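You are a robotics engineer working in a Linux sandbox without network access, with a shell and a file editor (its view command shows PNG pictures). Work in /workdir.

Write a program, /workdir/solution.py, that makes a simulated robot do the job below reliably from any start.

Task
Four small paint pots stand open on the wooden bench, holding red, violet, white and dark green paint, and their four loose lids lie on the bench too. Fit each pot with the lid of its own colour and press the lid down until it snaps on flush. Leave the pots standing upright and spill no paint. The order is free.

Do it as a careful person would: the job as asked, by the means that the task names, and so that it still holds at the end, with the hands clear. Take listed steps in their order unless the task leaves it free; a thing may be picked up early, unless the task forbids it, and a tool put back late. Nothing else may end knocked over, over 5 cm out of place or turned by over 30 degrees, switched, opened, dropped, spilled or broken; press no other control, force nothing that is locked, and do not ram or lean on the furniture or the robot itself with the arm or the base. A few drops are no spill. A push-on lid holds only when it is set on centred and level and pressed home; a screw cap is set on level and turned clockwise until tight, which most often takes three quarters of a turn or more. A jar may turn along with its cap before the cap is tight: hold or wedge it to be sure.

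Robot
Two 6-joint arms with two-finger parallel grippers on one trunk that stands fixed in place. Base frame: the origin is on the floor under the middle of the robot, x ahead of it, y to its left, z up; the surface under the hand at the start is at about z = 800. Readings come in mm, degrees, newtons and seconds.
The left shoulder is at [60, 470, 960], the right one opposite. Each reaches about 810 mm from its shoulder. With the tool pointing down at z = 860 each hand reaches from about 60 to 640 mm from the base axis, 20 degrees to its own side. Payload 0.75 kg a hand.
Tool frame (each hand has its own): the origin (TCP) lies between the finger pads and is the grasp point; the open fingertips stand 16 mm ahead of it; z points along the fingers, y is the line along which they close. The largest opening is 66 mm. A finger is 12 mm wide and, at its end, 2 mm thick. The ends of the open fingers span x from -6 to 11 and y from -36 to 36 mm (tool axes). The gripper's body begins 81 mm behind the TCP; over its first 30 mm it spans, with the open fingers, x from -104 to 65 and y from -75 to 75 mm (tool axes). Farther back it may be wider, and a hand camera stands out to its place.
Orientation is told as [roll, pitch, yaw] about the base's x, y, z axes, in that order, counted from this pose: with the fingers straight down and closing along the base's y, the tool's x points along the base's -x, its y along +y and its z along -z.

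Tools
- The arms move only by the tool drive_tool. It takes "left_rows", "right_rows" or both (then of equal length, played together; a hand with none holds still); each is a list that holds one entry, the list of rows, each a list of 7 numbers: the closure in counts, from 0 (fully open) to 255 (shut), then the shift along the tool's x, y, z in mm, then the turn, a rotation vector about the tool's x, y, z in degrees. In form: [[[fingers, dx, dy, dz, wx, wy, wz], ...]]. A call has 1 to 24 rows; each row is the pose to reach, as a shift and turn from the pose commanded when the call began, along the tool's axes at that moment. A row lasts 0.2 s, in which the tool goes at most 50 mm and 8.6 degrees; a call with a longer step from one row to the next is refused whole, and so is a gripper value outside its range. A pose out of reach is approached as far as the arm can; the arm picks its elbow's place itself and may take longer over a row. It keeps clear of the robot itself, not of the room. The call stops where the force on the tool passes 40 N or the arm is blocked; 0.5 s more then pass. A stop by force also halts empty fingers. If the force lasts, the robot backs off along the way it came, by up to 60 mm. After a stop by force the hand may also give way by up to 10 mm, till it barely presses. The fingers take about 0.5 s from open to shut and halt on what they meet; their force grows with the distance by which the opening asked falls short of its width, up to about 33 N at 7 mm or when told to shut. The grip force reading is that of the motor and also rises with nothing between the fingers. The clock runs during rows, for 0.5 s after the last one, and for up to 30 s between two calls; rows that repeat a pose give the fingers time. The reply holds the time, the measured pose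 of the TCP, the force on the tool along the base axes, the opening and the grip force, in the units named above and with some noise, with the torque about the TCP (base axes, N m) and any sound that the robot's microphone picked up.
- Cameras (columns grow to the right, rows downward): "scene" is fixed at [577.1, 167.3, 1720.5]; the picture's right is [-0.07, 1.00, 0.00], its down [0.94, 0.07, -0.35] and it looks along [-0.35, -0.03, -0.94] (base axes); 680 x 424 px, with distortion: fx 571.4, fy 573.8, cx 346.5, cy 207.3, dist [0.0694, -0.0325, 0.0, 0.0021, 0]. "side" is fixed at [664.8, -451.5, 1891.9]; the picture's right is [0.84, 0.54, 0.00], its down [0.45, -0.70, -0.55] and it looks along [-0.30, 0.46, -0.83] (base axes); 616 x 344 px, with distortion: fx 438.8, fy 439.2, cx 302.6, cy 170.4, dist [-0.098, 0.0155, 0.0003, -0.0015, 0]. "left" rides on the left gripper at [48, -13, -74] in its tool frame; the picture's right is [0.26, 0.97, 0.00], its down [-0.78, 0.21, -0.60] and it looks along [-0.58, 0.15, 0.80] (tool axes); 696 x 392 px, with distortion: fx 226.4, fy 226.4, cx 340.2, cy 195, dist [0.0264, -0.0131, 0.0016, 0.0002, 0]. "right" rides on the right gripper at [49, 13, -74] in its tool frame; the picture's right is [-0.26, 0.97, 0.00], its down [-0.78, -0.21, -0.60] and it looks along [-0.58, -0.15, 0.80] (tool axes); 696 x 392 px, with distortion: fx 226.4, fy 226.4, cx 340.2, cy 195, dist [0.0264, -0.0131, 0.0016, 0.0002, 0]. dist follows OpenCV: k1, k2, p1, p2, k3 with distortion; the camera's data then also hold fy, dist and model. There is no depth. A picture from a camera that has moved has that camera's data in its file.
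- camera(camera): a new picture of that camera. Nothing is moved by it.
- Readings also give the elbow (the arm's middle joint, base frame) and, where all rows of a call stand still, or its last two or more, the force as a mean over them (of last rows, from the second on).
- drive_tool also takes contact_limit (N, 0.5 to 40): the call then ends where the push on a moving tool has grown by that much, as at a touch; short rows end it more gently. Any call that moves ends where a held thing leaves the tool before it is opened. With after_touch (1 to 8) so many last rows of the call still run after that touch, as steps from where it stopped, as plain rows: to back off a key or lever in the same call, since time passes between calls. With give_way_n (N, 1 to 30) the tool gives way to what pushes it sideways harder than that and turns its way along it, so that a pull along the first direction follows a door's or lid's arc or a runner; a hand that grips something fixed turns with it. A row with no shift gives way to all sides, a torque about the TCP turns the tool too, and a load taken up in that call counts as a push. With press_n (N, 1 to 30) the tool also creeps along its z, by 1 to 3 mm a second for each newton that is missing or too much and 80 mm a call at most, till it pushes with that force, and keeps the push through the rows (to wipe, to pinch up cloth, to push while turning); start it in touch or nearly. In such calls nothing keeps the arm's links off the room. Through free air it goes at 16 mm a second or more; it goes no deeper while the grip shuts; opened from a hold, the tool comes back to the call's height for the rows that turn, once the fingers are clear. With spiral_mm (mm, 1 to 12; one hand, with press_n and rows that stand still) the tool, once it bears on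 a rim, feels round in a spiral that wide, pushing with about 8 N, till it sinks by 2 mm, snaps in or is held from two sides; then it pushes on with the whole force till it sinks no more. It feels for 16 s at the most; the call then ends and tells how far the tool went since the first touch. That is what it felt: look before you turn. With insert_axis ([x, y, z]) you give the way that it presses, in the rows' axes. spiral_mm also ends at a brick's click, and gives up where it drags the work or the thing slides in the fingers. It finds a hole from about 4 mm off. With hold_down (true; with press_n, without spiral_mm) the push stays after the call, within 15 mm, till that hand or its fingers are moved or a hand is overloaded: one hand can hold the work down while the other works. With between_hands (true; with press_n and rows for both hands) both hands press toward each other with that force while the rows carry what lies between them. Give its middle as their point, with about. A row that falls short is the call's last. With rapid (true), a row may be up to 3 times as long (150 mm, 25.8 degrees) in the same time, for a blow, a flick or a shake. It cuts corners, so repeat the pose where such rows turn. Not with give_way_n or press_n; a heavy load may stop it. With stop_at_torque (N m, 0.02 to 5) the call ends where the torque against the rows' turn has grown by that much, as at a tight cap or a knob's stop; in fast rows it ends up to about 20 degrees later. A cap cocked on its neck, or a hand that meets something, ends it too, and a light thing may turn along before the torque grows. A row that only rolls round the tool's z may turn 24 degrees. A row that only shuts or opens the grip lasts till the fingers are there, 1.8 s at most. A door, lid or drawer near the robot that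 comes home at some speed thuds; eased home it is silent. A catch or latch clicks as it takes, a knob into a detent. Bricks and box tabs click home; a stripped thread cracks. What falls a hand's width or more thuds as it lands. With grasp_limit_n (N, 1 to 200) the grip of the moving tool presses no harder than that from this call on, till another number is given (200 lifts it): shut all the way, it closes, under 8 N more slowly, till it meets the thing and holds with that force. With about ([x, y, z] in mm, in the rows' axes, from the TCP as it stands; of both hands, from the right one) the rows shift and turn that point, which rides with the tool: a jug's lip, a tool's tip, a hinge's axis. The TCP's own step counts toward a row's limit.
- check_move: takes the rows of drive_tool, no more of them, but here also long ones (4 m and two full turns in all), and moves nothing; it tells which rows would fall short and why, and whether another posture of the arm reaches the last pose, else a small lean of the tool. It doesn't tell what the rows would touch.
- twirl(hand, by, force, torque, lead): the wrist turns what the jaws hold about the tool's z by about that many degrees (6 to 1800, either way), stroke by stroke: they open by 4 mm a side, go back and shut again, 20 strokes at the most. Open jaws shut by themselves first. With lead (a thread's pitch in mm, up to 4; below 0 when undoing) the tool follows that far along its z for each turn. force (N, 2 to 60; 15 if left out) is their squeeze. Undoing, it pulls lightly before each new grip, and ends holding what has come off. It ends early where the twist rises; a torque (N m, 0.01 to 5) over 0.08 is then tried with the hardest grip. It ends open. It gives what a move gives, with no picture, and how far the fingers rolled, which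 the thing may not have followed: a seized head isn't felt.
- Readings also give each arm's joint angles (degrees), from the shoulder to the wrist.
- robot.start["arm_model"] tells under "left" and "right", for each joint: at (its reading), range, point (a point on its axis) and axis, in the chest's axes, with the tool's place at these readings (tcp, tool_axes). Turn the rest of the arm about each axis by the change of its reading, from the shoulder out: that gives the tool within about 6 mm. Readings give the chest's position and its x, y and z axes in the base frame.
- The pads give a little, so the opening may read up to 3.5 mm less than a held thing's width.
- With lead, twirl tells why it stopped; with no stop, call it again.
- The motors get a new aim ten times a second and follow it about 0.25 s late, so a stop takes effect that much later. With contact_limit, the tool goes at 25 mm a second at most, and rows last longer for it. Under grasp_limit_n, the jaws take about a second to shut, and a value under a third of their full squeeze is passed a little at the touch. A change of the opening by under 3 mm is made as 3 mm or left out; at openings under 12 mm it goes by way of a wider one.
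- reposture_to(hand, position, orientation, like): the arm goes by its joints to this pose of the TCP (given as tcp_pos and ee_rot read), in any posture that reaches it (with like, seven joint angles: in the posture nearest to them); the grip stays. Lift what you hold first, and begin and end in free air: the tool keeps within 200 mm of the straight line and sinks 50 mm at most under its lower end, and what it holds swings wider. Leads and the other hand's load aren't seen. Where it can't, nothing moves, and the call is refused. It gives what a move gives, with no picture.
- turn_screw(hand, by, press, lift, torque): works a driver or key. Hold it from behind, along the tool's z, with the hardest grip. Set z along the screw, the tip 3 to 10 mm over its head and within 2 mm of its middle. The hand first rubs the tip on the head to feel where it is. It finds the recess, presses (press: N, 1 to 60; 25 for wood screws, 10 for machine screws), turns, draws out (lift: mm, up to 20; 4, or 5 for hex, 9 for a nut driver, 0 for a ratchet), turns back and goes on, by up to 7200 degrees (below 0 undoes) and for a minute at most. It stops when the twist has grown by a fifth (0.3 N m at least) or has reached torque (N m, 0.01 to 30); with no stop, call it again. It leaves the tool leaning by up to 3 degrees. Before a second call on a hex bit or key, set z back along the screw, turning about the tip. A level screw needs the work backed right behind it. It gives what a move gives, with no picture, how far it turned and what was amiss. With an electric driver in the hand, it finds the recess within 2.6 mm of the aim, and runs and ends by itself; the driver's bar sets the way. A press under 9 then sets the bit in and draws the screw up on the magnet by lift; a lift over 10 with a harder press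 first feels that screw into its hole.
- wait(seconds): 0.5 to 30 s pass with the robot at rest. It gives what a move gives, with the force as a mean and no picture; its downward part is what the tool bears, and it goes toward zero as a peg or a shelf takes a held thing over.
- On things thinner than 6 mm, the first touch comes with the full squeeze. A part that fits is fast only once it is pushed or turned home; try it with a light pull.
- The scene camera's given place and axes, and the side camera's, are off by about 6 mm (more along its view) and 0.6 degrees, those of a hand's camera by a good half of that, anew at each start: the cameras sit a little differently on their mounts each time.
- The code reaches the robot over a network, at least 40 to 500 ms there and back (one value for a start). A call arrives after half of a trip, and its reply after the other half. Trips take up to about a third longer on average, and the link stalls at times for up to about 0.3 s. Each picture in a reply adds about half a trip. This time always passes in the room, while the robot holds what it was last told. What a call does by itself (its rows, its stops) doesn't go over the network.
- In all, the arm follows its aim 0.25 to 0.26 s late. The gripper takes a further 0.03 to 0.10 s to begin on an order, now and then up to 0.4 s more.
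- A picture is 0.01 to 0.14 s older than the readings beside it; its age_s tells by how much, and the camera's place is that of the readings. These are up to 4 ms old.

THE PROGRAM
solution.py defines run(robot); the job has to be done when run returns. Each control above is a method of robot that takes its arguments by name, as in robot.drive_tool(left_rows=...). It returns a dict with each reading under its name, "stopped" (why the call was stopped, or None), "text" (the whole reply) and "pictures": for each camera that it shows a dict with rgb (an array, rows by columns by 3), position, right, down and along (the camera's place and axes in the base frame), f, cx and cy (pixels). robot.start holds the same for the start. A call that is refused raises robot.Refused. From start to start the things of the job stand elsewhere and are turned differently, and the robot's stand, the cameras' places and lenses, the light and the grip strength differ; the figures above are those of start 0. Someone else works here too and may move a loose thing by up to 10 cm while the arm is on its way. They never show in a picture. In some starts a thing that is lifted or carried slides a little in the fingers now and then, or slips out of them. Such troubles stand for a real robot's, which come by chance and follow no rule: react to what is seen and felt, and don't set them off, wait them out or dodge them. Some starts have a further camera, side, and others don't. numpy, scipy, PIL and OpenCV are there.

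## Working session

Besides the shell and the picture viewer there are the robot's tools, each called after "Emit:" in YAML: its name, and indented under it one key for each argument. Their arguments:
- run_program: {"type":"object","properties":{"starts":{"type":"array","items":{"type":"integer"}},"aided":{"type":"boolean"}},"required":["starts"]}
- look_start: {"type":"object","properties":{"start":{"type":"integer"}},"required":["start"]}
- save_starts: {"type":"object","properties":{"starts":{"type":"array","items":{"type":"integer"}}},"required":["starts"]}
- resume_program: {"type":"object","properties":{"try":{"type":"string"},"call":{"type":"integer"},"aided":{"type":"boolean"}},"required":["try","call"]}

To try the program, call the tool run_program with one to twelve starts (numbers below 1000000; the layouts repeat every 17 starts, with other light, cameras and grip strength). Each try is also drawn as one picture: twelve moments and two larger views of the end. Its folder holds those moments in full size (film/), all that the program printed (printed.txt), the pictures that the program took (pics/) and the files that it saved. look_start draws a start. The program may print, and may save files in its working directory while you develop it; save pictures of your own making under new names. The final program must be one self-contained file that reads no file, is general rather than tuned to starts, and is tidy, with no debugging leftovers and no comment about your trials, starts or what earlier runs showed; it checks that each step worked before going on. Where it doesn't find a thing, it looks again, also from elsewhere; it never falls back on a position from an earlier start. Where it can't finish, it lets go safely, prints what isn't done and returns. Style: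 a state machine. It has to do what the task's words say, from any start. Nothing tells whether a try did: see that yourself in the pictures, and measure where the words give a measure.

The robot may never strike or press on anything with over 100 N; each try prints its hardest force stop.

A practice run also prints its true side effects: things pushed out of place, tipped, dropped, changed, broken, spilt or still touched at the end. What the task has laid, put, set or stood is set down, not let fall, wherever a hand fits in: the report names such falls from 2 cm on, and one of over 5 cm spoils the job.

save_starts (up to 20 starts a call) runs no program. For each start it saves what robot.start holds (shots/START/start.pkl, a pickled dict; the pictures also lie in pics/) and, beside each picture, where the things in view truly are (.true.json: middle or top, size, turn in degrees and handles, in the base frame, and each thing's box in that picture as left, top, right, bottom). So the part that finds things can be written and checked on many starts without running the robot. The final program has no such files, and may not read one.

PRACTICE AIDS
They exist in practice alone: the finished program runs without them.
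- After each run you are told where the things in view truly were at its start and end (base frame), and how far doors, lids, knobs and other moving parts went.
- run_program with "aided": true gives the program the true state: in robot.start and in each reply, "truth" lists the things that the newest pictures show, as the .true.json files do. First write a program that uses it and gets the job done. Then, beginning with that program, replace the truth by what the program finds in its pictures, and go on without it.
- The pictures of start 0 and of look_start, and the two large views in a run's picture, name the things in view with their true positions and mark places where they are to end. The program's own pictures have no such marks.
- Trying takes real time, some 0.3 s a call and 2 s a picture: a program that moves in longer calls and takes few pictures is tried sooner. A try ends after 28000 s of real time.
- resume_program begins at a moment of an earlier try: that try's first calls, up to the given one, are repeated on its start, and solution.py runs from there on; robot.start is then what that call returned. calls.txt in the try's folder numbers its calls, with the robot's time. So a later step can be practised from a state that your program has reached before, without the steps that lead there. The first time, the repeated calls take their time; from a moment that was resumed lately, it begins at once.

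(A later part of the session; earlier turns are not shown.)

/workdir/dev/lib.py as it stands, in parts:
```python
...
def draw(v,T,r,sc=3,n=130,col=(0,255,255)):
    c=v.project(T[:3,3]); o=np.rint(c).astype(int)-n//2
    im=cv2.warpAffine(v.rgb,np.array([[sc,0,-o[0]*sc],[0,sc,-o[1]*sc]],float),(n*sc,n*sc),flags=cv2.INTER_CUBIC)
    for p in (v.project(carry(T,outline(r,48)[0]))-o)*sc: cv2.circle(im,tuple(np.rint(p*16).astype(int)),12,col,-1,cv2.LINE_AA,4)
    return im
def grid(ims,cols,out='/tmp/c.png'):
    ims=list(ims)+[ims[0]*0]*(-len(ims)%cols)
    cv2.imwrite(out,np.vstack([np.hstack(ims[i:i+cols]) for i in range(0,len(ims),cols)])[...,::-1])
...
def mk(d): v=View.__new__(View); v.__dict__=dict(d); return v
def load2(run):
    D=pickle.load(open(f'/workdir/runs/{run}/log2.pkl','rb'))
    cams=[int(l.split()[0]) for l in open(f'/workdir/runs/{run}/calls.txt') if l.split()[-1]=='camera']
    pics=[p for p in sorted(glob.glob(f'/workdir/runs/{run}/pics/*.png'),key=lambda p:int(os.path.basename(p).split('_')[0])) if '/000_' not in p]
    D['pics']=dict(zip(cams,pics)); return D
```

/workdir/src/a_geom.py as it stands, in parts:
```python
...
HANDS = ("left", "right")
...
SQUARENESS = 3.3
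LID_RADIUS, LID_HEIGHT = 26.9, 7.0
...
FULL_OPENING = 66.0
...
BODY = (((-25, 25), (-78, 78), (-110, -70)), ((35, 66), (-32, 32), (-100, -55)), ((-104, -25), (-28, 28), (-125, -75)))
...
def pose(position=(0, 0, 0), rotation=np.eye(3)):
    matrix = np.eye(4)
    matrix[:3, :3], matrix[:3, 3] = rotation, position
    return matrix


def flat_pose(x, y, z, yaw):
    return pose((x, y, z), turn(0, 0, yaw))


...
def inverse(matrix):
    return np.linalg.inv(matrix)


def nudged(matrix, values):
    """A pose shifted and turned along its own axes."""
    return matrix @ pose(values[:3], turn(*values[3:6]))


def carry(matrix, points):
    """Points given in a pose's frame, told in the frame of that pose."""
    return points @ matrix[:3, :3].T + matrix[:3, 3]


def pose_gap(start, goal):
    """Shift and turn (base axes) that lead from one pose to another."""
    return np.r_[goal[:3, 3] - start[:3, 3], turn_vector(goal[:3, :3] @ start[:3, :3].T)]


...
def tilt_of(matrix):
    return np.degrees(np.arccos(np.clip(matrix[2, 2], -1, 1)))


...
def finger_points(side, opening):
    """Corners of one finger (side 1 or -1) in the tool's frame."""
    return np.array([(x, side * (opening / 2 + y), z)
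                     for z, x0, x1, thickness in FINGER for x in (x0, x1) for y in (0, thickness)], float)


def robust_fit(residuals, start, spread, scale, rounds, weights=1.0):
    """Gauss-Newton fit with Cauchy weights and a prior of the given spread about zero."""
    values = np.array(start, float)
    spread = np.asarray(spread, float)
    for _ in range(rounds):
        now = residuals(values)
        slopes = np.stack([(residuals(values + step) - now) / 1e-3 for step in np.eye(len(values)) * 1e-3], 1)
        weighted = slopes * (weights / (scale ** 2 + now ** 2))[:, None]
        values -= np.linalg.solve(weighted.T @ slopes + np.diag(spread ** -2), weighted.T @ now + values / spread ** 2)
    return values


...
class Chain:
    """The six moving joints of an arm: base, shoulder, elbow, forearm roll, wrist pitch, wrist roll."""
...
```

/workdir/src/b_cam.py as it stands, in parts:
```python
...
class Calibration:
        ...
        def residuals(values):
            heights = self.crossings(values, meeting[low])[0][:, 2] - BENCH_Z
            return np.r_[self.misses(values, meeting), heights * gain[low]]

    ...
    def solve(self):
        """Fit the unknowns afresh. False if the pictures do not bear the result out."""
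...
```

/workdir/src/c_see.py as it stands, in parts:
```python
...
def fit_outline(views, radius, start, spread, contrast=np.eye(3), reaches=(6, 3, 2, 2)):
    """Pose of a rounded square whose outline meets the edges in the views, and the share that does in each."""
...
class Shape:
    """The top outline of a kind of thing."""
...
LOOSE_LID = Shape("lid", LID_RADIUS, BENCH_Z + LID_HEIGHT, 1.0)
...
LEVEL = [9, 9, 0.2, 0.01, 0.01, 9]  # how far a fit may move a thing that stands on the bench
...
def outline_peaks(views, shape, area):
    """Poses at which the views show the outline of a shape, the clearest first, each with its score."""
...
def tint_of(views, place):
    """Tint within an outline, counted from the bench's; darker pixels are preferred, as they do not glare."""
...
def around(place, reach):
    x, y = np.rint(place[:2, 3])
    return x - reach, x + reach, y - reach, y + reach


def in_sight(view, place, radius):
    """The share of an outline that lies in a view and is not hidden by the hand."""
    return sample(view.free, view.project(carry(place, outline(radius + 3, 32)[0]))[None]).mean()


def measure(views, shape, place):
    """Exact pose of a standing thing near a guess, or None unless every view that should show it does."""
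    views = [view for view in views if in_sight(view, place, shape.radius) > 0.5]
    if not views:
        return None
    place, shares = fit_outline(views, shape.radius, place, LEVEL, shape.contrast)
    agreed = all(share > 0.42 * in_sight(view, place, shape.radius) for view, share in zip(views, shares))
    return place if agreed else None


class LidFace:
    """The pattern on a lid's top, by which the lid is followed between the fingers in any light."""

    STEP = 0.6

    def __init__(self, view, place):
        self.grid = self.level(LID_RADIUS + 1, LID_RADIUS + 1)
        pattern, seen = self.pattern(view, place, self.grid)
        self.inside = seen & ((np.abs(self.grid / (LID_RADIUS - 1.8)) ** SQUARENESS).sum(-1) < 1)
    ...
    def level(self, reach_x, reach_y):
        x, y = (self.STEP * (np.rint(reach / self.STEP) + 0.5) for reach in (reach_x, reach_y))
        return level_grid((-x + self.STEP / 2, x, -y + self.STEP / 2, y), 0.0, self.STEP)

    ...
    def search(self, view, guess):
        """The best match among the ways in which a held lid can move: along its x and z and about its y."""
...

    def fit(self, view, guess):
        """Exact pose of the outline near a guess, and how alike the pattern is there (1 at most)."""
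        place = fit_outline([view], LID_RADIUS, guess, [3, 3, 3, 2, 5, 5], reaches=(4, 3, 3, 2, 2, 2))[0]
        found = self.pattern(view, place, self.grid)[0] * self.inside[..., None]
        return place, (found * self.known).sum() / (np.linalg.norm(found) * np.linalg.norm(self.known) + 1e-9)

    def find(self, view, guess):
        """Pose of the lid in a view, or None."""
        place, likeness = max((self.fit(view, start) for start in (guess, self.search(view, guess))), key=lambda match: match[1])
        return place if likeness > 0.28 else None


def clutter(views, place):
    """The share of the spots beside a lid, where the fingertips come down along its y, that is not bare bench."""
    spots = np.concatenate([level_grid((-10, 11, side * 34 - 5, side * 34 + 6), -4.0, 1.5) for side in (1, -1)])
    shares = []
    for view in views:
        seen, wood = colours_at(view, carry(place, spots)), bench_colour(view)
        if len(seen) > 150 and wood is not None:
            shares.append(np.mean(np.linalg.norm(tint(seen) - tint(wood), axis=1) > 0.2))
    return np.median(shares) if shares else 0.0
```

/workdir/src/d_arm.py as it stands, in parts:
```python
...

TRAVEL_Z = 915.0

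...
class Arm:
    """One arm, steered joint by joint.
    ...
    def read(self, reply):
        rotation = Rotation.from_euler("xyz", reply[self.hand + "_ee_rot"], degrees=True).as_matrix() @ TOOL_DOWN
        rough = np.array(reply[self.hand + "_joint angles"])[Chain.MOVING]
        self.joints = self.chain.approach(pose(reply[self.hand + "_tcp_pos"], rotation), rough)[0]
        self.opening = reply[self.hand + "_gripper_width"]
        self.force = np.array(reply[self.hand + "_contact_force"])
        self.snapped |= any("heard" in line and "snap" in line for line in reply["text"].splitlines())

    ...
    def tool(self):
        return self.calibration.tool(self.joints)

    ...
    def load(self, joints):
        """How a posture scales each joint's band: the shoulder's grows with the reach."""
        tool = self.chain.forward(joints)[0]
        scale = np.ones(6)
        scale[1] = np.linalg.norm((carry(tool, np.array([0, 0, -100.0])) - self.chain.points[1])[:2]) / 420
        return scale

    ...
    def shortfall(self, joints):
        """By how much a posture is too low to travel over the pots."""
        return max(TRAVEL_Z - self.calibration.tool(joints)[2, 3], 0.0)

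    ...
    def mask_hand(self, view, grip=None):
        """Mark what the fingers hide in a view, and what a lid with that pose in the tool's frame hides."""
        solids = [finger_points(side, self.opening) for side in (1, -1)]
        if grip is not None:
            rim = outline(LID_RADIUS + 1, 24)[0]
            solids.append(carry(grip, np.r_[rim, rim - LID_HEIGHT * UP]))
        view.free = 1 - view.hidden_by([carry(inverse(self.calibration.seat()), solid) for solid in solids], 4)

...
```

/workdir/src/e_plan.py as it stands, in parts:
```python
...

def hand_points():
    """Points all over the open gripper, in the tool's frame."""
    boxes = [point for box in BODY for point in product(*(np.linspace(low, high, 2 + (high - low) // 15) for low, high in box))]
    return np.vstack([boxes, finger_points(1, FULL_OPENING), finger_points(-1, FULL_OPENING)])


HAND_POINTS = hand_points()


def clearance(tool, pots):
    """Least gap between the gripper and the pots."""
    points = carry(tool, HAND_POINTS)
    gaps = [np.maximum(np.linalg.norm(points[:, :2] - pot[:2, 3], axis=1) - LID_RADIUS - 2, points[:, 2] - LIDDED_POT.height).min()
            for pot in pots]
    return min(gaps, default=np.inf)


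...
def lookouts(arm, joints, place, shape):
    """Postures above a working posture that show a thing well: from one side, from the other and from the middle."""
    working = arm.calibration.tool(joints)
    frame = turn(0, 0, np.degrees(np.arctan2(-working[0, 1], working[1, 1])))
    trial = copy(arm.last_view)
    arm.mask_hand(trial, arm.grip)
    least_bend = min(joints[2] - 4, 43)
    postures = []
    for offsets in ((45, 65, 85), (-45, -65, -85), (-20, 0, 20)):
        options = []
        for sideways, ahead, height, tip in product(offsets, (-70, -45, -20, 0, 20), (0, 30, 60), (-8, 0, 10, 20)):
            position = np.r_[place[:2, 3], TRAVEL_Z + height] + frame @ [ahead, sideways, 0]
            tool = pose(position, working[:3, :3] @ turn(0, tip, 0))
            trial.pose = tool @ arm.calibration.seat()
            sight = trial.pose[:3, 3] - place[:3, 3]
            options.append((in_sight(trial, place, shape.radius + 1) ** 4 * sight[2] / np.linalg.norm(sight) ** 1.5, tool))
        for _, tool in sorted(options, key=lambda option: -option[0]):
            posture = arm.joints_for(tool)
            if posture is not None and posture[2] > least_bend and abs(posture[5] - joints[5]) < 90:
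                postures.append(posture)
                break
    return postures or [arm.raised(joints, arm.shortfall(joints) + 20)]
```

View /tmp/c.png

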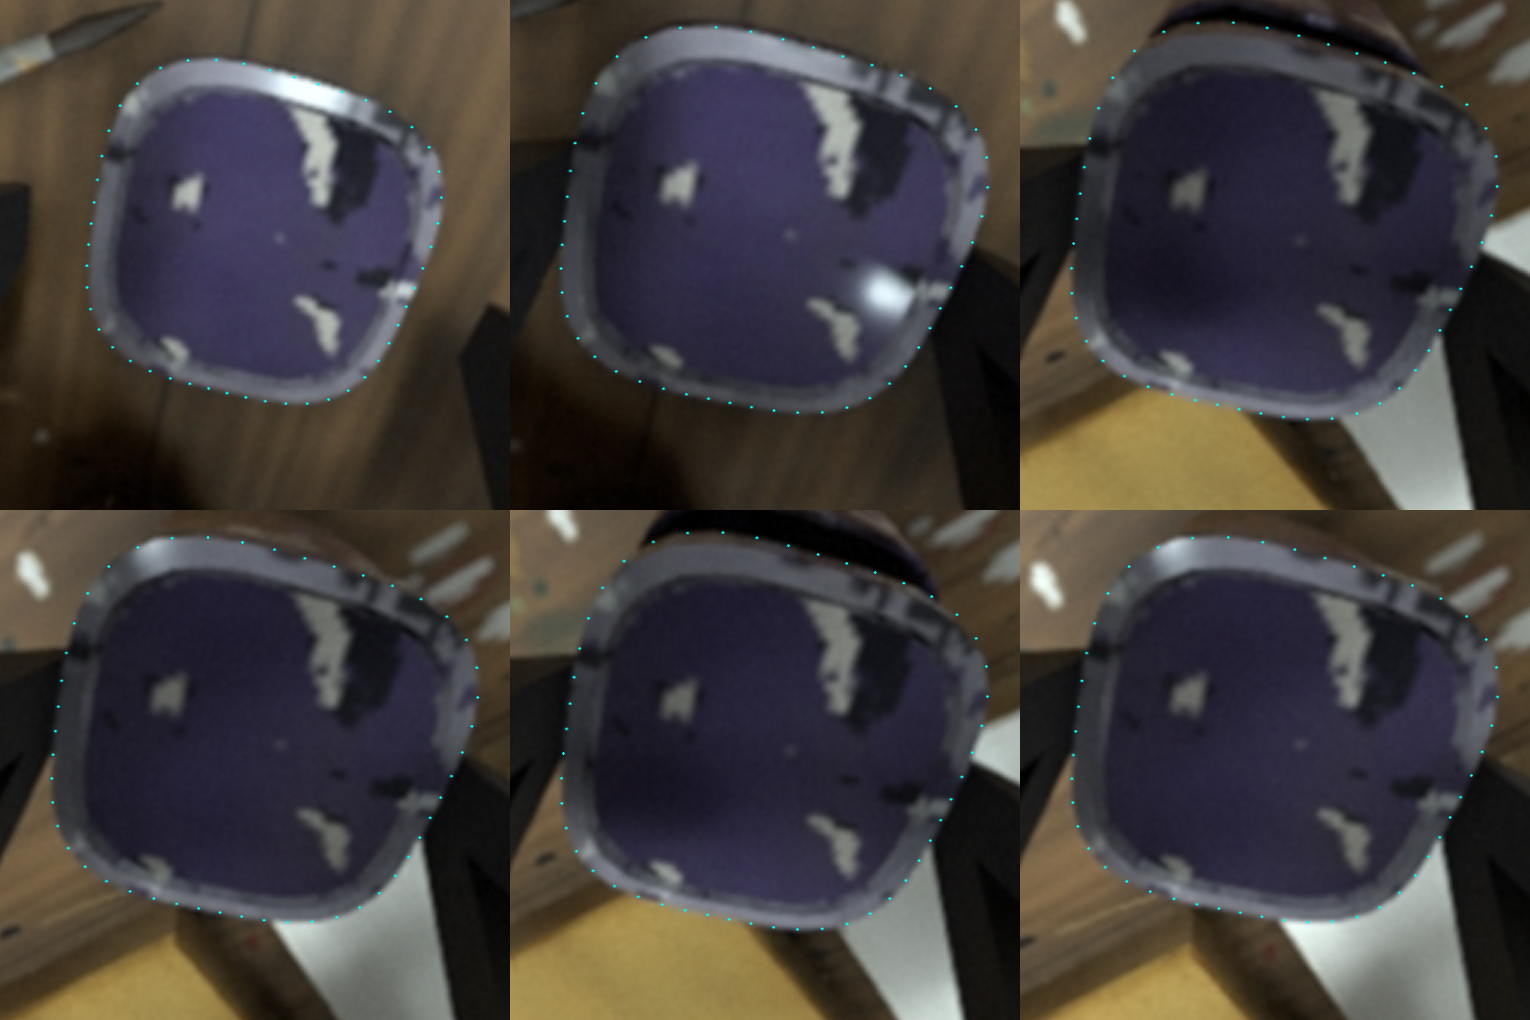

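```bash
cd /workdir/dev && cat > t18.py <<'E'
from lib import *
class Face2(LidFace):
    def __init__(s,view,place,inset):
        s.grid = s.level(LID_RADIUS + 1, LID_RADIUS + 1)
        pattern, seen = s.pattern(view, place, s.grid)
        s.inside = seen & ((np.abs(s.grid / (LID_RADIUS - inset)) ** SQUARENESS).sum(-1) < 1)
        s.known = pattern * s.inside[..., None]
    def align(s,view,guess):
        def res(v): return (s.pattern(view,nudged(guess,v),s.grid)[0]-s.known)[s.inside].ravel()
        v=np.zeros(6); w=np.repeat((s.known[s.inside]**2).sum(-1),2)
        for _ in range(8):
            now=res(v); J=np.stack([(res(v+d)-res(v-d))/(2*d.max()) for d in np.diag([.15,.15,.3,.6,.6,.4])],1)
            W=J*(w/(0.3**2+now**2))[:,None]/30
            v-=np.linalg.solve(W.T@J+np.diag(np.array([3,3,3,2,5,5.])**-2),W.T@now+v/np.array([3,3,3,2,5,5.])**2)
        P=nudged(guess,v); f=s.pattern(view,P,s.grid)[0]*s.inside[...,None]
        return P,(f*s.known).sum()/(np.linalg.norm(f)*np.linalg.norm(s.known)+1e-9)
run=sys.argv[1]; D=load2(run); ch={h:Chain(D['start'],h) for h in HANDS}
class R: start=D['start']
A={h:Arm(R,h) for h in HANDS}
lo,hi=map(int,sys.argv[2:4])
for e in D['log']:
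    if e['kind']!='look' or not lo<=e['n']<=hi: continue
    if e['grip'] is None and e['state']!='grasp': continue
    a=A[e['hand']]; a.calibration.values=e['values']; a.opening=e['opening']; v=mk(e['view']); a.mask_hand(v); tool=a.calibration.tool(v.joints)
    if e['grip'] is None:
        P=measure([v],LOOSE_LID,e['goal']); F1=Face2(v,P,1.8); F2=None; print(e['colour']); continue
    if F2 is None: g0=e['grip']; F2=Face2(v,tool@g0,1.2)
    t=time.time(); P1,l1=F1.align(v,tool@e['grip']); P2,l2=F2.align(v,tool@e['grip'])
    print(e['n'],e['state'][:5],'out',pose_gap(g0,e['grip']).round(1),f'| hov {l1:.2f}',pose_gap(g0,inverse(tool)@P1).round(1),f'| grasp {l2:.2f}',pose_gap(g0,inverse(tool)@P2).round(1),round(time.time()-t,1))
E
python3 t18.py 019_start4 60 235 | sed -E 's/ +/ /g'
```

```text
red
75 grasp out [0. 0. 0. 0. 0. 0.] | hov 0.80 [-0.1 0. 0.3 -0.3 -0.4 0.1] | grasp 1.00 [ 0. 0. 0. 0. -0. 0.] 0.4
78 tour out [-0.1 0.2 0.3 -0.1 -0.7 -0. ] | hov 0.73 [-0. 0.1 0.2 0.1 -0.1 0.1] | grasp 0.67 [ 0. 0. 0.1 0.3 0.5 -0. ] 0.4
80 tour out [-0.1 0.3 0.3 0.5 -1.1 -0.2] | hov 0.56 [ 0.1 0. 0.1 0.3 -0.3 0.2] | grasp 0.52 [ 0.1 -0. -0.2 0.6 0.4 0.1] 0.4
82 tour out [-0.2 0.2 0.4 0.1 -0.8 0.1] | hov 0.60 [ 0.1 -0. 0.1 0.1 -0. 0. ] | grasp 0.54 [ 0.1 -0. -0.1 0.4 0.4 0. ] 0.4
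85 set_o out [ 0.5 0.1 0.5 0.6 -3.8 2. ] | hov 0.65 [-0.2 0.1 0.2 0.6 -1.1 0.3] | grasp 0.62 [-0.1 0.1 -0. 0.4 -0.1 0.2] 0.4
89 set_o out [ 0.1 0.3 0.3 0.3 -4.3 -0. ] | hov 0.66 [-0. 0.1 0.2 -0.1 -3.6 0.1] | grasp 0.58 [ 0.1 0.1 -0.2 -0.2 -2.7 -0.2] 0.4
violet
111 grasp out [0. 0. 0. 0. 0. 0.] | hov 0.83 [ 0.1 -0.1 0. -0.3 -0.2 -0.2] | grasp 1.00 [0. 0. 0. 0. 0. 0.] 0.4
115 tour out [ 0.6 0.2 0.5 0.8 -2.3 0.2] | hov 0.79 [-0. 0.1 0.6 -0.2 -0.6 -0. ] | grasp 0.71 [-0.1 0.1 0.4 0.3 -0.5 0.2] 0.4
117 tour out [-0. 0.1 0.1 0.2 -0.2 -0.1] | hov 0.80 [-0. -0. 0.4 -0.2 -0. -0.1] | grasp 0.72 [-0. 0. 0.1 0. -0.2 0.1] 0.4
119 tour out [-0.1 0. 0.2 -0.3 -0.2 0.1] | hov 0.78 [ 0. -0. 0.4 0.2 1.1 -0.1] | grasp 0.72 [-0. 0. 0.3 0.6 0.9 0. ] 0.4
122 set_o out [ 0.7 0.2 0.8 0.7 -3.4 0.9] | hov 0.79 [-0. 0.1 0.7 -0.1 -0.5 0. ] | grasp 0.69 [-0.1 0.1 0.4 0.3 -0.5 0.2] 0.4
135 set_o out [-0. 0.1 0.3 0.4 -0.1 0.2] | hov 0.85 [ 0.1 0. 0.4 -0.2 -0.1 -0.1] | grasp 0.77 [ 0. 0. 0.1 0.2 -0. 0.1] 0.5
140 set_o out [ 0.7 0.1 0.7 0.5 -3.4 0.9] | hov 0.81 [ 0. 0. 0.5 -0.3 -0.4 -0.1] | grasp 0.71 [-0. 0.1 0.2 0.2 -0.3 0.2] 0.5
150 set_o out [-0. 0.2 0.3 0.5 -0.2 0.2] | hov 0.84 [ 0.1 0. 0.4 -0.1 -0.2 -0.1] | grasp 0.75 [ 0. 0.1 0.2 0.3 -0.1 0.1] 0.4
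154 tour out [ 0.3 -0.1 0.8 -0.7 -1.5 2.5] | hov 0.78 [-0. 0.1 0.7 -0.6 -0.7 -0.1] | grasp 0.70 [-0.1 0.1 0.5 -0.3 -0.7 0. ] 0.4
156 tour out [ 0. 0.1 0.1 0.2 -0.2 -0. ] | hov 0.81 [ 0.1 -0. 0.3 -0.2 -0. -0.2] | grasp 0.72 [ 0. 0. 0.1 0. -0.3 0. ] 0.4
158 tour out [-0.1 0.1 0.3 -0.3 -0.5 -0. ] | hov 0.76 [ 0. 0. 0.6 -0.1 0.7 -0.2] | grasp 0.69 [-0.1 0.1 0.5 0.1 0.7 -0.1] 0.4
161 set_o out [ 0.8 0.1 1. 0.5 -3.5 0.8] | hov 0.78 [ 0. 0.1 0.9 -0.1 -0.7 -0. ] | grasp 0.68 [-0. 0.1 0.6 0.2 -0.7 0.2] 0.4
167 set_o out [ 0. 0.2 0.6 0.5 -0.4 0.1] | hov 0.85 [ 0.1 0. 0.6 0. -0.2 -0.1] | grasp 0.77 [ 0.1 0. 0.5 0.5 -0.2 0.1] 0.4
172 set_o out [ 0.8 0.1 1. 0.4 -3.6 0.8] | hov 0.81 [ 0.1 0. 0.7 -0.2 -0.5 -0.1] | grasp 0.71 [ 0. 0. 0.5 0.1 -0.5 0.1] 0.3
180 set_o out [ 0.2 0.1 0.6 0.4 -3.9 0.2] | hov 0.85 [ 0.2 0. 0.7 -0.4 -3.6 -0.3] | grasp 0.76 [ 0.2 0.1 0.5 0.1 -3.6 -0. ] 0.4
184 tour out [ 0.2 0. 1.1 -0.4 -5.2 0.3] | hov 0.75 [ 0.2 0. 0.9 -0.5 -4.5 -0.1] | grasp 0.67 [ 0.1 0.1 0.7 -0.3 -4.5 0.1] 0.4
186 tour out [ 0.2 0. 0.4 -0.2 -3.5 -0.1] | hov 0.77 [ 0.3 -0. 0.7 -0.5 -3.9 -0.2] | grasp 0.69 [ 0.2 0. 0.5 -0.3 -3.9 0. ] 0.4
188 tour out [ 0.2 0. 0.6 -0.3 -3.7 0.1] | hov 0.78 [ 0.3 -0. 0.7 -0.2 -2.9 -0.3] | grasp 0.72 [ 0.2 0.1 0.6 0.2 -2.7 -0.1] 0.4
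191 set_o out [ 0.7 0.2 0.9 0.5 -5.9 0.5] | hov 0.82 [ 0.2 0.1 0.9 -0.4 -4. -0.2] | grasp 0.73 [ 0.2 0.1 0.8 0.2 -4. 0.1] 0.4
194 set_o out [ 0.3 0.1 0.8 0.3 -4.1 -0. ] | hov 0.85 [ 0.3 0. 0.8 -0.3 -3.8 -0.2] | grasp 0.77 [ 0.2 0.1 0.6 0. -3.7 -0.1] 0.4
white
215 grasp out [0. 0. 0. 0. 0. 0.] | hov 0.80 [ 0.1 -0.1 0.3 -0.4 -0.2 -0.2] | grasp 1.00 [ 0. -0. 0. 0. 0. 0.] 0.4
219 tour out [-0.2 -0.2 0.3 -0. -0.3 -0.4] | hov 0.62 [ 0.1 -0.1 0.4 -0.3 -0.3 -0.2] | grasp 0.67 [-0. -0.1 0.1 -0.1 -0. -0.1] 0.4
221 tour out [-0.2 -0.7 1.7 2.4 0.6 1.7] | hov 0.57 [-0.4 -0.2 1.3 0.3 -0.3 0.2] | grasp 0.53 [-0.6 -0.2 1.4 0.8 -0.5 0.1] 0.3
223 tour out [-1.6 -0.2 2. 0.7 -4.5 0.9] | hov 0.65 [-1.4 -0.2 2. 0.7 -4.7 1. ] | grasp 0.66 [-1.3 -0.1 1.2 1. -4. 1.1] 0.4
226 set_o out [-1.4 -0.2 1.7 1. -4.4 0.9] | hov 0.48 [-1.4 -0.3 2. 0.5 -4.8 1. ] | grasp 0.48 [-1.3 -0.1 1.3 0.8 -4.4 1.1] 0.4
230 set_o out [-1.4 -0.1 1.6 0.6 -4.6 0.7] | hov 0.48 [-1.4 -0.3 2.1 0.5 -5. 1.1] | grasp 0.47 [-1.3 -0.2 1.4 0.7 -4.5 1. ] 0.3
```

```bash
cd /workdir && grep -h -A3 "\] grasp" runs/019_start{2,7}/printed.txt | grep -v "w6[56]\|^--" | sed -E 's/ +/ /g' | cut -c1-130 | paste - - - | cut -c1-260
```

```text
[47] grasp white right 0 c0.1 q[47. 31. 93. 0. 56. 50.]	 bear 0 F[-0.3 -1.5 -0.7] moved [-0.26 -0.92 0.43] dq [-0.06 -0.2 0.26 0.02 -0.1 -0.11]	 look 54 lid-goal [-0.26 -0.33 -0.32 -0.42 0.16 -0.28] grip [-0.07 0.54 -1.48 0.37 0.01 0.09] w52.7 [0.67, 0.67] 
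[240] grasp dark green right 0 c0.5 q[ 55. 48. 61. 0. 71. -30.]	 bear 0 F[-5.7 -8.9 -1. ] moved [ 0.17 -0.18 2.18] dq [-0.04 -0.27 0.08 0.05 0.09 -0.2 ]	 look 247 lid-goal [-0.57 0.12 0.02 -0.06 -0.18 0.33] grip [ 0.29 0.53 -0. 0.18 0.09 0.12] w52.7 [0.72, 0.7
[257] grasp violet left 8 c0.0 q[ 36. 21. 112. 8. 44. -61.]	 bear 0 F[-3.2 3.5 5.7] moved [-0.29 -0.96 2.55] dq [ 0.06 -0.39 0.04 0.21 0.11 0.46]	 look 264 lid-goal [ 1.56 -0.54 0.86 -0.26 0.21 -0.15] grip [ 0.82 0.77 -0.4 0.27 0.03 0.36] w52.7 [0.7, 0.7] 
[280] grasp red left 0 c0.6 q[50. 36. 84. -2. 61. 50.]	 bear 0 F[-1.2 2.4 -1.4] moved [ 2.06 -2.63 6.55] dq [-0.01 -0.62 -0.29 0.05 -0. 0. ]	 look 287 lid-goal [-0.23 -2.09 0.35 -0.22 0.75 0.29] grip [ 2.3 0.67 4.16 -0.41 1.05 -0.08] w52.3 [0.18, 0.67] 
[359] grasp dark green right 0 c2.3 q[55. 51. 55. 0. 74. 19.]	 bear 0 F[-13.3 -18.2 -0.7] moved [ 0.32 -0.12 2.92] dq [-0.04 -0.31 0.03 0.01 0.17 -0.07]	 look 366 lid-goal [-0.05 0.3 0.19 -0.49 -0.02 -0.55] grip [0.65 0.48 1.24 0.39 0.21 0.38] w52.7 [0.61, 0.6
[399] grasp dark green right 8 c0.7 q[ 19. 24. 107. 11. 48. -81.]	 bear 0 F[-5.8 -1.5 -0.4] moved [ 0.15 -0.11 2.2 ] dq [ 0.03 -0.4 0.14 -0.14 -0.04 -0.03]	 look 406 lid-goal [-0.4 -0.1 0.25 0.08 0.23 -0.01] grip [ 0.11 0.42 -0.02 -0.27 -0.11 0.03] w52.5 [0.57
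[503] grasp red left 0 c3.1 q[ 26. 33. 91. -2. 58. -40.]	 bear 0 F[-2.7 0.2 3.8] moved [ 0.49 -0.01 1.42] dq [-0. -0.22 0.08 -0.06 -0.11 -0.07]	 look 510 lid-goal [ 1.56 0.56 0.23 0.51 0.73 -0.19] grip [-0.26 0.73 -1.01 0.69 0.53 0.07] w52.7 [0.7, 0.7] 
[48] grasp red left 0 c0.2 q[42. 35. 85. -1. 59. 39.]	 bear 0 F[ 4.6 -4.6 0.6] moved [ 0.29 -0.59 1.73] dq [ 0.02 -0.26 0.09 0.01 -0.15 0. ]	 look 55 lid-goal [-0.32 0.8 -0.21 0.07 0.15 -0.19] grip [ 0.8 1.21 -0.16 -0.12 0.3 -0.11] w52.6 [0.81, 0.81] 
[129] grasp violet left 0 c1.5 q[ 29. 25. 105. -1. 50. 117.]	 bear 0 F[-7.5 3.3 -2.4] moved [ 1.36 -0.29 3.27] dq [ 0.03 -0.45 -0.02 -0.22 -0.02 -0.02]	 look 136 lid-goal [-0.27 -1.28 0.26 0.07 0.08 -0.34] grip [ 1. 1.35 1.22 -0.35 -0.02 0.32] w52.6 [0.84, 0.8
[216] grasp dark green left 36 c2.4 q[ 62. 42. 81. -45. 47. 87.]	 bear 0 F[-1.5 1.1 -1.5] moved [ 0.44 -0.56 3.11] dq [ 0.04 -0.38 0.24 -0.46 -0.2 0.52]	 look 223 lid-goal [-0.29 1.29 -0.69 0.25 -0.39 -0.1 ] grip [ 1.3 1.42 1.19 -0.24 -0.07 0.2 ] w52.6 [0.32, 
[267] grasp white right 42 c3.2 q[ 59. 35. 99. -58. 41. 106.]	 bear 0 F[-2.4 -4. 1.7] moved [-0.17 1.24 2.4 ] dq [ 0.06 -0.25 -0.12 0.28 0.04 -0.09]	 look 274 lid-goal [ 0.33 2.63 0.03 0.15 -0.55 0.08] grip [-0.52 1.31 0.89 -0.08 -0.74 -0.06] w52.6 [0.65, 0.65
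[313] grasp violet left 0 c3.5 q[ 29. 35. 86. -1. 59. -22.]	 bear 0 F[-5.3 2.7 4.4] moved [ 3.86 -1.49 6.49] dq [-0.06 -0.52 -0.47 -0.01 0.02 -0.09]	 look 320 lid-goal [ 2.95 0.67 2.12 -0.73 4.53 0.63] grip [ 3.14 1.61 2.37 3.94 3.02 -1.02] w52.6 [0.1, 0.77] 
[367] grasp white right 42 c3.1 q[ 59. 35. 97. -57. 42. 106.]	 bear 0 F[-4.1 -6.1 1.3] moved [0.34 1.78 2.61] dq [ 0.09 -0.13 -0.32 0.21 0.19 -0.14]	 look 374 lid-goal [-0.05 2.69 0.43 0.15 -0.35 0.33] grip [ 0.37 1.32 -0.06 -0.28 -0.42 -0.26] w52.6 [0.64, 0.6
[412] grasp white right 42 c3.2 q[ 59. 35. 98. -58. 40. 105.]	 bear 0 F[-2.6 -4.3 0. ] moved [0.52 0.54 2.88] dq [-0.07 -0.36 -0.01 0.22 -0.08 -0.33]	 look 419 lid-goal [ 1.32 1.82 1.26 0.27 -0.74 0.09] grip [ 0.81 1.26 0.1 0.01 -0.51 0.12] w52.6 [0.7, 0.7] 
[456] grasp white right 42 c3.0 q[ 33. 35. 98. 66. 39. -104.]	 bear 0 F[ 2.3 1.3 -1.2] moved [1.72 1.38 2.69] dq [ 0.03 -0.08 -0.48 -0.39 0.15 0.25]	 look 463 lid-goal [ 0.28 -0.68 0.62 0.41 -0.04 0.17] grip [ 1.51 1.26 -0.93 -0.02 -0.42 0.26] w52.6 [0.21, 0.6
[473] grasp white right 42 c3.5 q[ 33. 35. 98. 65. 39. -104.]	 bear 0 F[-2.6 -3.7 0.6] moved [1.69 0.9 2.49] dq [ 0. -0.16 -0.19 0.06 -0.1 0.1 ]	 look 480 lid-goal [ 0.49 -0.48 0.48 0.37 -0.06 -0.13] grip [ 1.03 1.26 -0.66 -0.08 -0.39 0.07] w52.6 [0.59, 0.68] 
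```

```bash
cd /workdir/dev && cat > t19.py <<'E'
from lib import *
ims=[]
for run,h,p,n0 in (('019_start0','left',(244,503,807),190),('019_start0','left',(471,309,809),165),('019_start4','right',(457,-370,807),62),('019_start2','left',(453,68,866),275)):
    D=load2(run); V=[(e['n'],mk(e['view'])) for e in D['log'] if e['kind']=='look' and e['hand']==h and e['n']>n0]
    P=flat_pose(*p,0); V=[(n,v) for n,v in V if in_sight(v,P,27)>.9]; V.sort(key=lambda x:np.linalg.norm(x[1].pose[:3,3]-p)); print([n for n,v in V[:8]])
    ims+=[draw(v,P,27,4,90) for n,v in V[:8:2]]; ims+=[ims[0]*0]*(-len(ims)%4)
grid(ims,4)
E
python3 t19.py
```

```text
[347, 295, 399, 273, 377, 325]
[273, 377, 325, 277, 381, 329, 401, 297]
[335, 387, 283, 385, 281, 333, 363, 259]
[278, 663, 559, 611, 382, 585, 637, 601]
```

View /tmp/c.png

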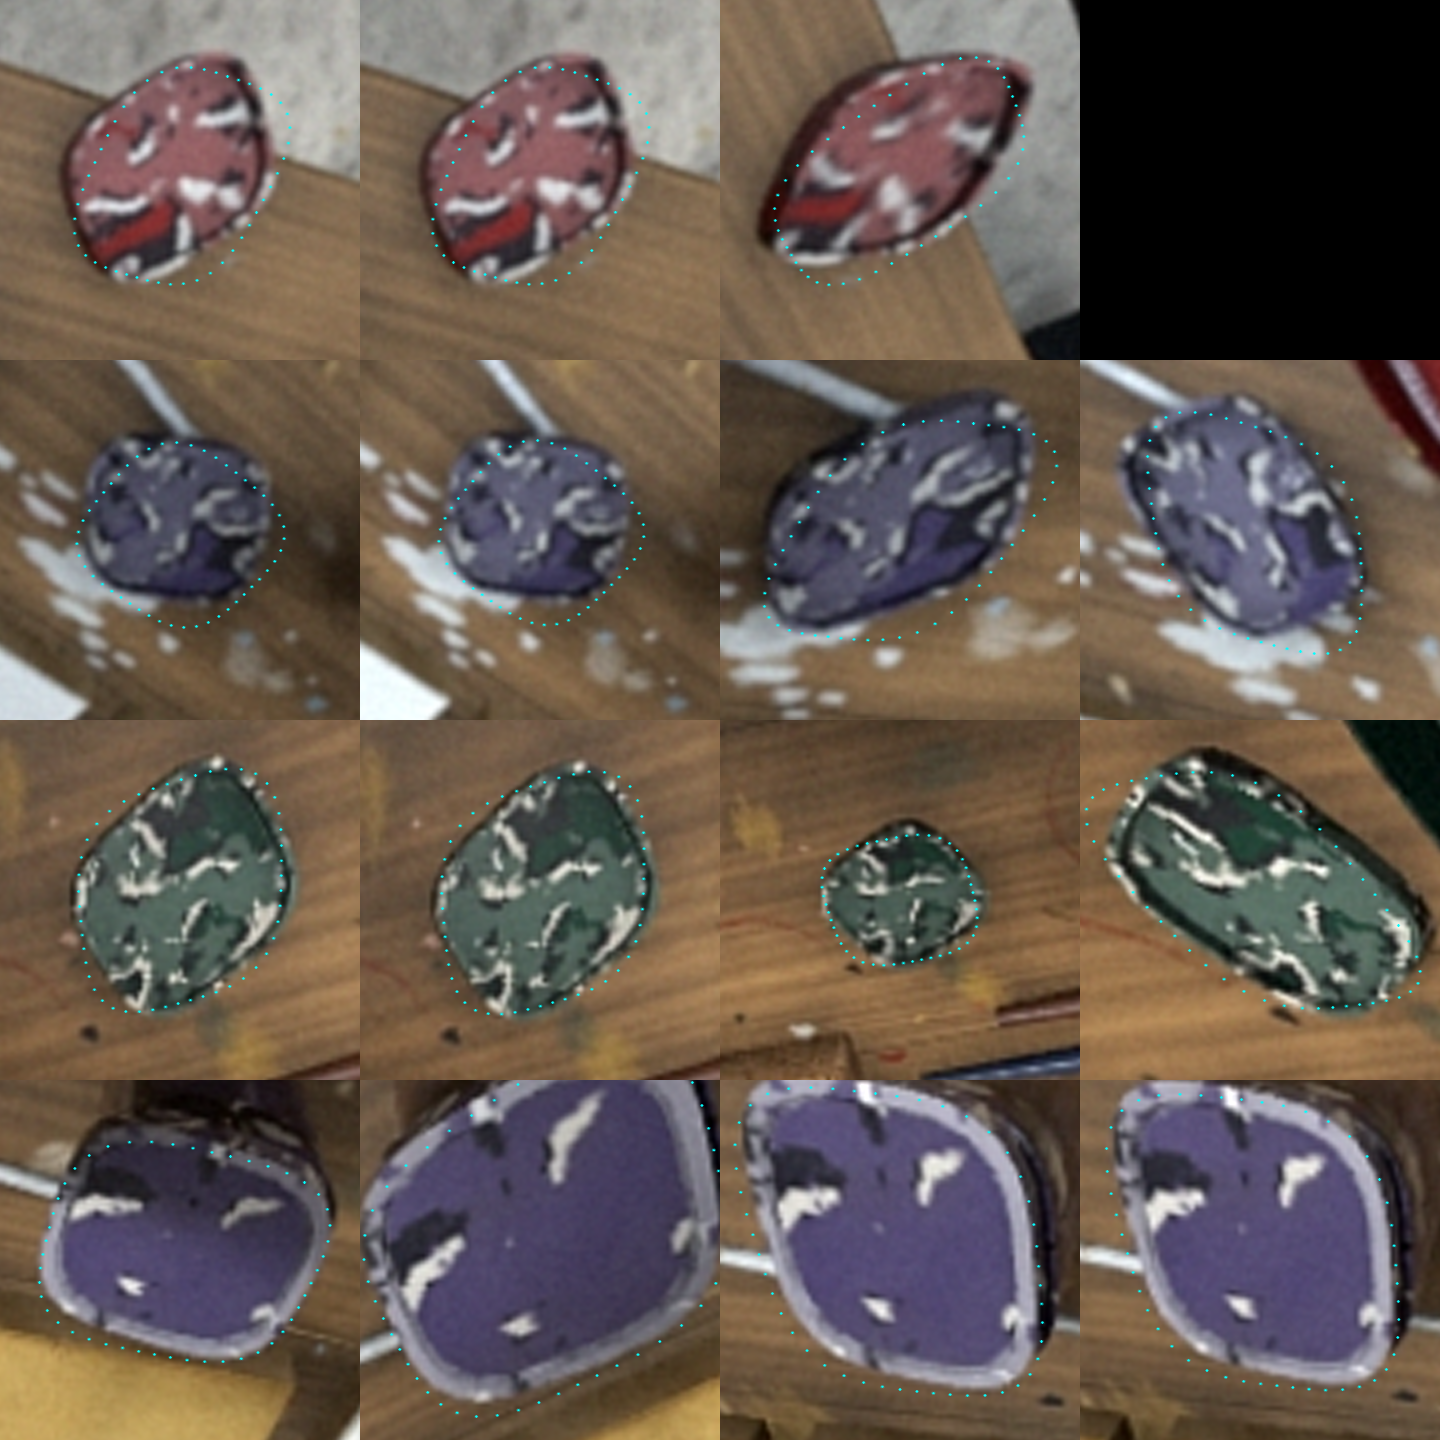

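```bash
cd /workdir/dev && cat > t20.py <<'E'
from lib import *
for run,h,p,n0 in (('019_start0','left',(244,503,807),190),('019_start0','left',(471,309,809),165),('019_start4','right',(457,-370,807),62),('019_start2','left',(453,68,866),275),('019_start7','left',(418,336,866),125)):
    D=load2(run); V=[(e['n'],mk(e['view'])) for e in D['log'] if e['kind']=='look' and e['hand']==h and e['n']>n0 and e['grip'] is None]
    P=flat_pose(*p,0); V=[(n,v) for n,v in V if in_sight(v,P,27)>.9]; V.sort(key=lambda x:np.linalg.norm(x[1].pose[:3,3]-p))
    U=[]
    for n,v in V:
        if all(np.linalg.norm(v.pose[:3,3]-u.pose[:3,3])>20 for u in U): U.append(v)
    print(run,p,len(U),[(u.pose[:3,3]-p).astype(int).tolist() for u in U[:5]])
    for k in (1,3,6):
        s=''
        for dz in (-3,0,3,6):
            sh=Shape('lid',LID_RADIUS,(807 if p[2]<820 else 863)+dz,1.0); pk=outline_peaks(U[:k],sh,around(P,20))
            s+=f' | {dz}: '+(f'{pk[0][1]:.2f} {tint_of(U[:k],pk[0][0])}' if pk else '-')
            if pk and k==3: best=pk[0][0]
        print('  ',k,s)
    try:
        Q,sh=fit_outline(U[:3],LID_RADIUS,best,[9,9,4,6,6,9]); print('    fit',Q[:3,3],round(tilt_of(Q),1),sh); del best
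    except NameError: pass
E
python3 t20.py
```

```text
019_start0 (244, 503, 807) 2 [[31, -185, 280], [125, -275, 241]]
   1  | -3: 0.46 [0.18 0.27] | 0: 0.48 [0.15 0.27] | 3: 0.49 [0.17 0.27] | 6: 0.48 [0.17 0.28]
   3  | -3: 0.50 [0.17 0.26] | 0: 0.51 [0.18 0.26] | 3: 0.53 [0.17 0.26] | 6: 0.49 [0.16 0.26]
   6  | -3: 0.50 [0.17 0.26] | 0: 0.51 [0.18 0.26] | 3: 0.53 [0.17 0.26] | 6: 0.49 [0.16 0.26]
    fit [241.3  498.24 806.58] 2.0 [0.69 0.85]
019_start0 (471, 309, 809) 7 [[-101, -81, 239], [-98, -169, 232], [-70, 139, 292], [-140, -91, 288], [-194, 7, 278]]
   1  | -3: - | 0: - | 3: - | 6: -
   3  | -3: 0.42 [-0.18  0.41] | 0: 0.47 [-0.17  0.42] | 3: 0.43 [-0.18  0.41] | 6: -
   6  | -3: 0.46 [-0.17  0.41] | 0: 0.50 [-0.17  0.42] | 3: 0.47 [-0.18  0.41] | 6: -
    fit [468.57 304.84 808.49] 7.1 [0.8  0.75 0.8 ]
019_start4 (457, -370, 807) 5 [[-51, -77, 294], [-176, 52, 280], [-80, 231, 239], [-80, 257, 263], [-181, 274, 274]]
   1  | -3: 0.44 [-0.41  0.24] | 0: 0.46 [-0.4   0.24] | 3: 0.45 [-0.39  0.24] | 6: 0.45 [-0.4   0.23]
   3  | -3: 0.48 [-0.4   0.22] | 0: 0.51 [-0.4   0.24] | 3: 0.43 [-0.41  0.22] | 6: -
   6  | -3: 0.50 [-0.41  0.22] | 0: 0.53 [-0.4   0.23] | 3: 0.43 [-0.41  0.22] | 6: -
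    fit [ 457.36 -368.91  805.32] 3.3 [0.69 0.76 0.8 ]
019_start2 (453, 68, 866) 4 [[-114, -33, 137], [-95, 9, 167], [-81, 67, 181], [-184, 20, 223]]
   1  | -3: 0.58 [-0.13  0.61] | 0: 0.60 [-0.11  0.62] | 3: 0.63 [-0.11  0.61] | 6: 0.64 [-0.12  0.59]
   3  | -3: 0.65 [-0.11  0.63] | 0: 0.69 [-0.11  0.62] | 3: 0.69 [-0.12  0.62] | 6: 0.62 [-0.11  0.63]
   6  | -3: 0.66 [-0.11  0.65] | 0: 0.70 [-0.11  0.65] | 3: 0.69 [-0.12  0.65] | 6: 0.62 [-0.12  0.65]
    fit [451.81  67.51 864.26] 6.1 [0.93 0.88 0.94]
019_start7 (418, 336, 866) 5 [[9, -114, 52], [-143, -17, 224], [-46, -195, 176], [-43, -223, 207], [-146, -238, 218]]
   1  | -3: - | 0: 0.45 [0.93 0.08] | 3: 0.46 [0.95 0.08] | 6: -
   3  | -3: 0.52 [0.92 0.15] | 0: 0.57 [0.93 0.15] | 3: 0.52 [0.96 0.16] | 6: 0.43 [0.95 0.15]
   6  | -3: 0.53 [0.97 0.15] | 0: 0.58 [0.98 0.15] | 3: 0.53 [0.97 0.18] | 6: 0.45 [0.98 0.16]
    fit [415.89 334.49 866.37] 5.0 [0.67 0.56 0.64]
```

```bash
cd /workdir && python3 - <<'E'
def sub(f,a,b):
    s=open(f).read(); assert s.count(a)==1,(f,a,s.count(a)); open(f,'w').write(s.replace(a,b))
def between(f,a,b,new):
    s=open(f).read(); i=s.index(a); j=s.index(b,i) if b else len(s); open(f,'w').write(s[:i]+new+s[j:])
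f='src/a_geom.py'
sub(f,'rounds, weights=1.0):','rounds, weights=1.0, step=1e-3):')
sub(f,'''        slopes = np.stack([(residuals(values + step) - now) / 1e-3 for step in np.eye(len(values)) * 1e-3], 1)
''','''        slopes = np.stack([residuals(values + way) - residuals(values - way) for way in np.eye(len(values)) * step], 1) / (2 * step)
''')
sub(f,'''def robust_fit(''','''def hand_points():
    """Points all over the open gripper, in the tool's frame."""
    boxes = [point for box in BODY for point in product(*(np.linspace(low, high, 2 + (high - low) // 15) for low, high in box))]
    return np.vstack([boxes, finger_points(1, FULL_OPENING), finger_points(-1, FULL_OPENING)])


HAND_POINTS = hand_points()


def robust_fit(''')
f='src/e_plan.py'
between(f,'def hand_points():','def clearance','')
sub(f,'TRAVEL_Z + height]','CLEAR_Z + 30 + height]')
f='src/c_see.py'
between(f,'''    def fit(self, view, guess):''','def clutter','''    def fit(self, view, guess):
        """Exact pose of the pattern near a guess, and how alike it is there (1 at most)."""
        def found(values):
            return self.pattern(view, nudged(guess, values), self.grid)[0][self.inside].ravel()

        known = self.known[self.inside]
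        weights = np.repeat((known ** 2).sum(1), 2) / 30
        values = robust_fit(lambda v: found(v) - known.ravel(), np.zeros(6), [3, 3, 3, 2, 5, 5], 0.3, 9, weights, step=0.25)
        best = found(values)
        return nudged(guess, values), best @ known.ravel() / (np.linalg.norm(best) * np.linalg.norm(known) + 1e-9)

    def find(self, view, guess):
        """Pose of the lid in a view, or None."""
        place, likeness = max((self.fit(view, start) for start in (guess, self.search(view, guess))), key=lambda match: match[1])
        return place if likeness > 0.28 else None


''')
between(f,'def measure(','class LidFace','''def measure(views, shape, place, spread=LEVEL, least_sight=0.5):
    """Exact pose of a thing near a guess, or None unless every view that should show it does."""
    views = [view for view in views if in_sight(view, place, shape.radius) > least_sight]
    if not views:
        return None
    place, shares = fit_outline(views, shape.radius, place, spread, shape.contrast)
    agreed = all(share > 0.42 * in_sight(view, place, shape.radius) for view, share in zip(views, shares))
    return place if agreed else None


''')
f='src/d_arm.py'
sub(f,'TRAVEL_Z = 915.0','CLEAR_Z = 882.0  # the lowest point of a travelling hand stays above this')
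sub(f,'return max(TRAVEL_Z - self.calibration.tool(joints)[2, 3], 0.0)','return max(CLEAR_Z - carry(self.calibration.tool(joints), HAND_POINTS)[:, 2].min(), 0.0)')
E
python3 - <<'E'
import pickle,numpy as np
s=pickle.load(open('/workdir/shots/0/start.pkl','rb'))
for h in('left','right'): print(np.round(s['arm_model'][h]['range']).tolist(), np.round(s['arm_model'][h]['point']).tolist(), s['arm_model'][h]['tcp'])
E
```

```text
[[-175.0, 175.0], [-104.0, 70.0], [0.0, 0.0], [2.0, 178.0], [-175.0, 175.0], [-105.0, 126.0], [-175.0, 175.0]] [[60.0, 470.0, -48.0], [60.0, 470.0, 0.0], [60.0, 470.0, 0.0], [110.0, 412.0, 296.0], [238.0, 261.0, 324.0], [302.0, 186.0, 337.0], [302.0, 186.0, 233.0]] [301.2, 186.8, 137.6]
[[-175.0, 175.0], [-104.0, 70.0], [0.0, 0.0], [2.0, 178.0], [-175.0, 175.0], [-105.0, 126.0], [-175.0, 175.0]] [[60.0, -470.0, -48.0], [60.0, -470.0, 0.0], [60.0, -470.0, 0.0], [174.0, -312.0, 236.0], [290.0, -152.0, 264.0], [348.0, -72.0, 279.0], [347.0, -73.0, 174.0]] [346.7, -73.7, 79.0]
```

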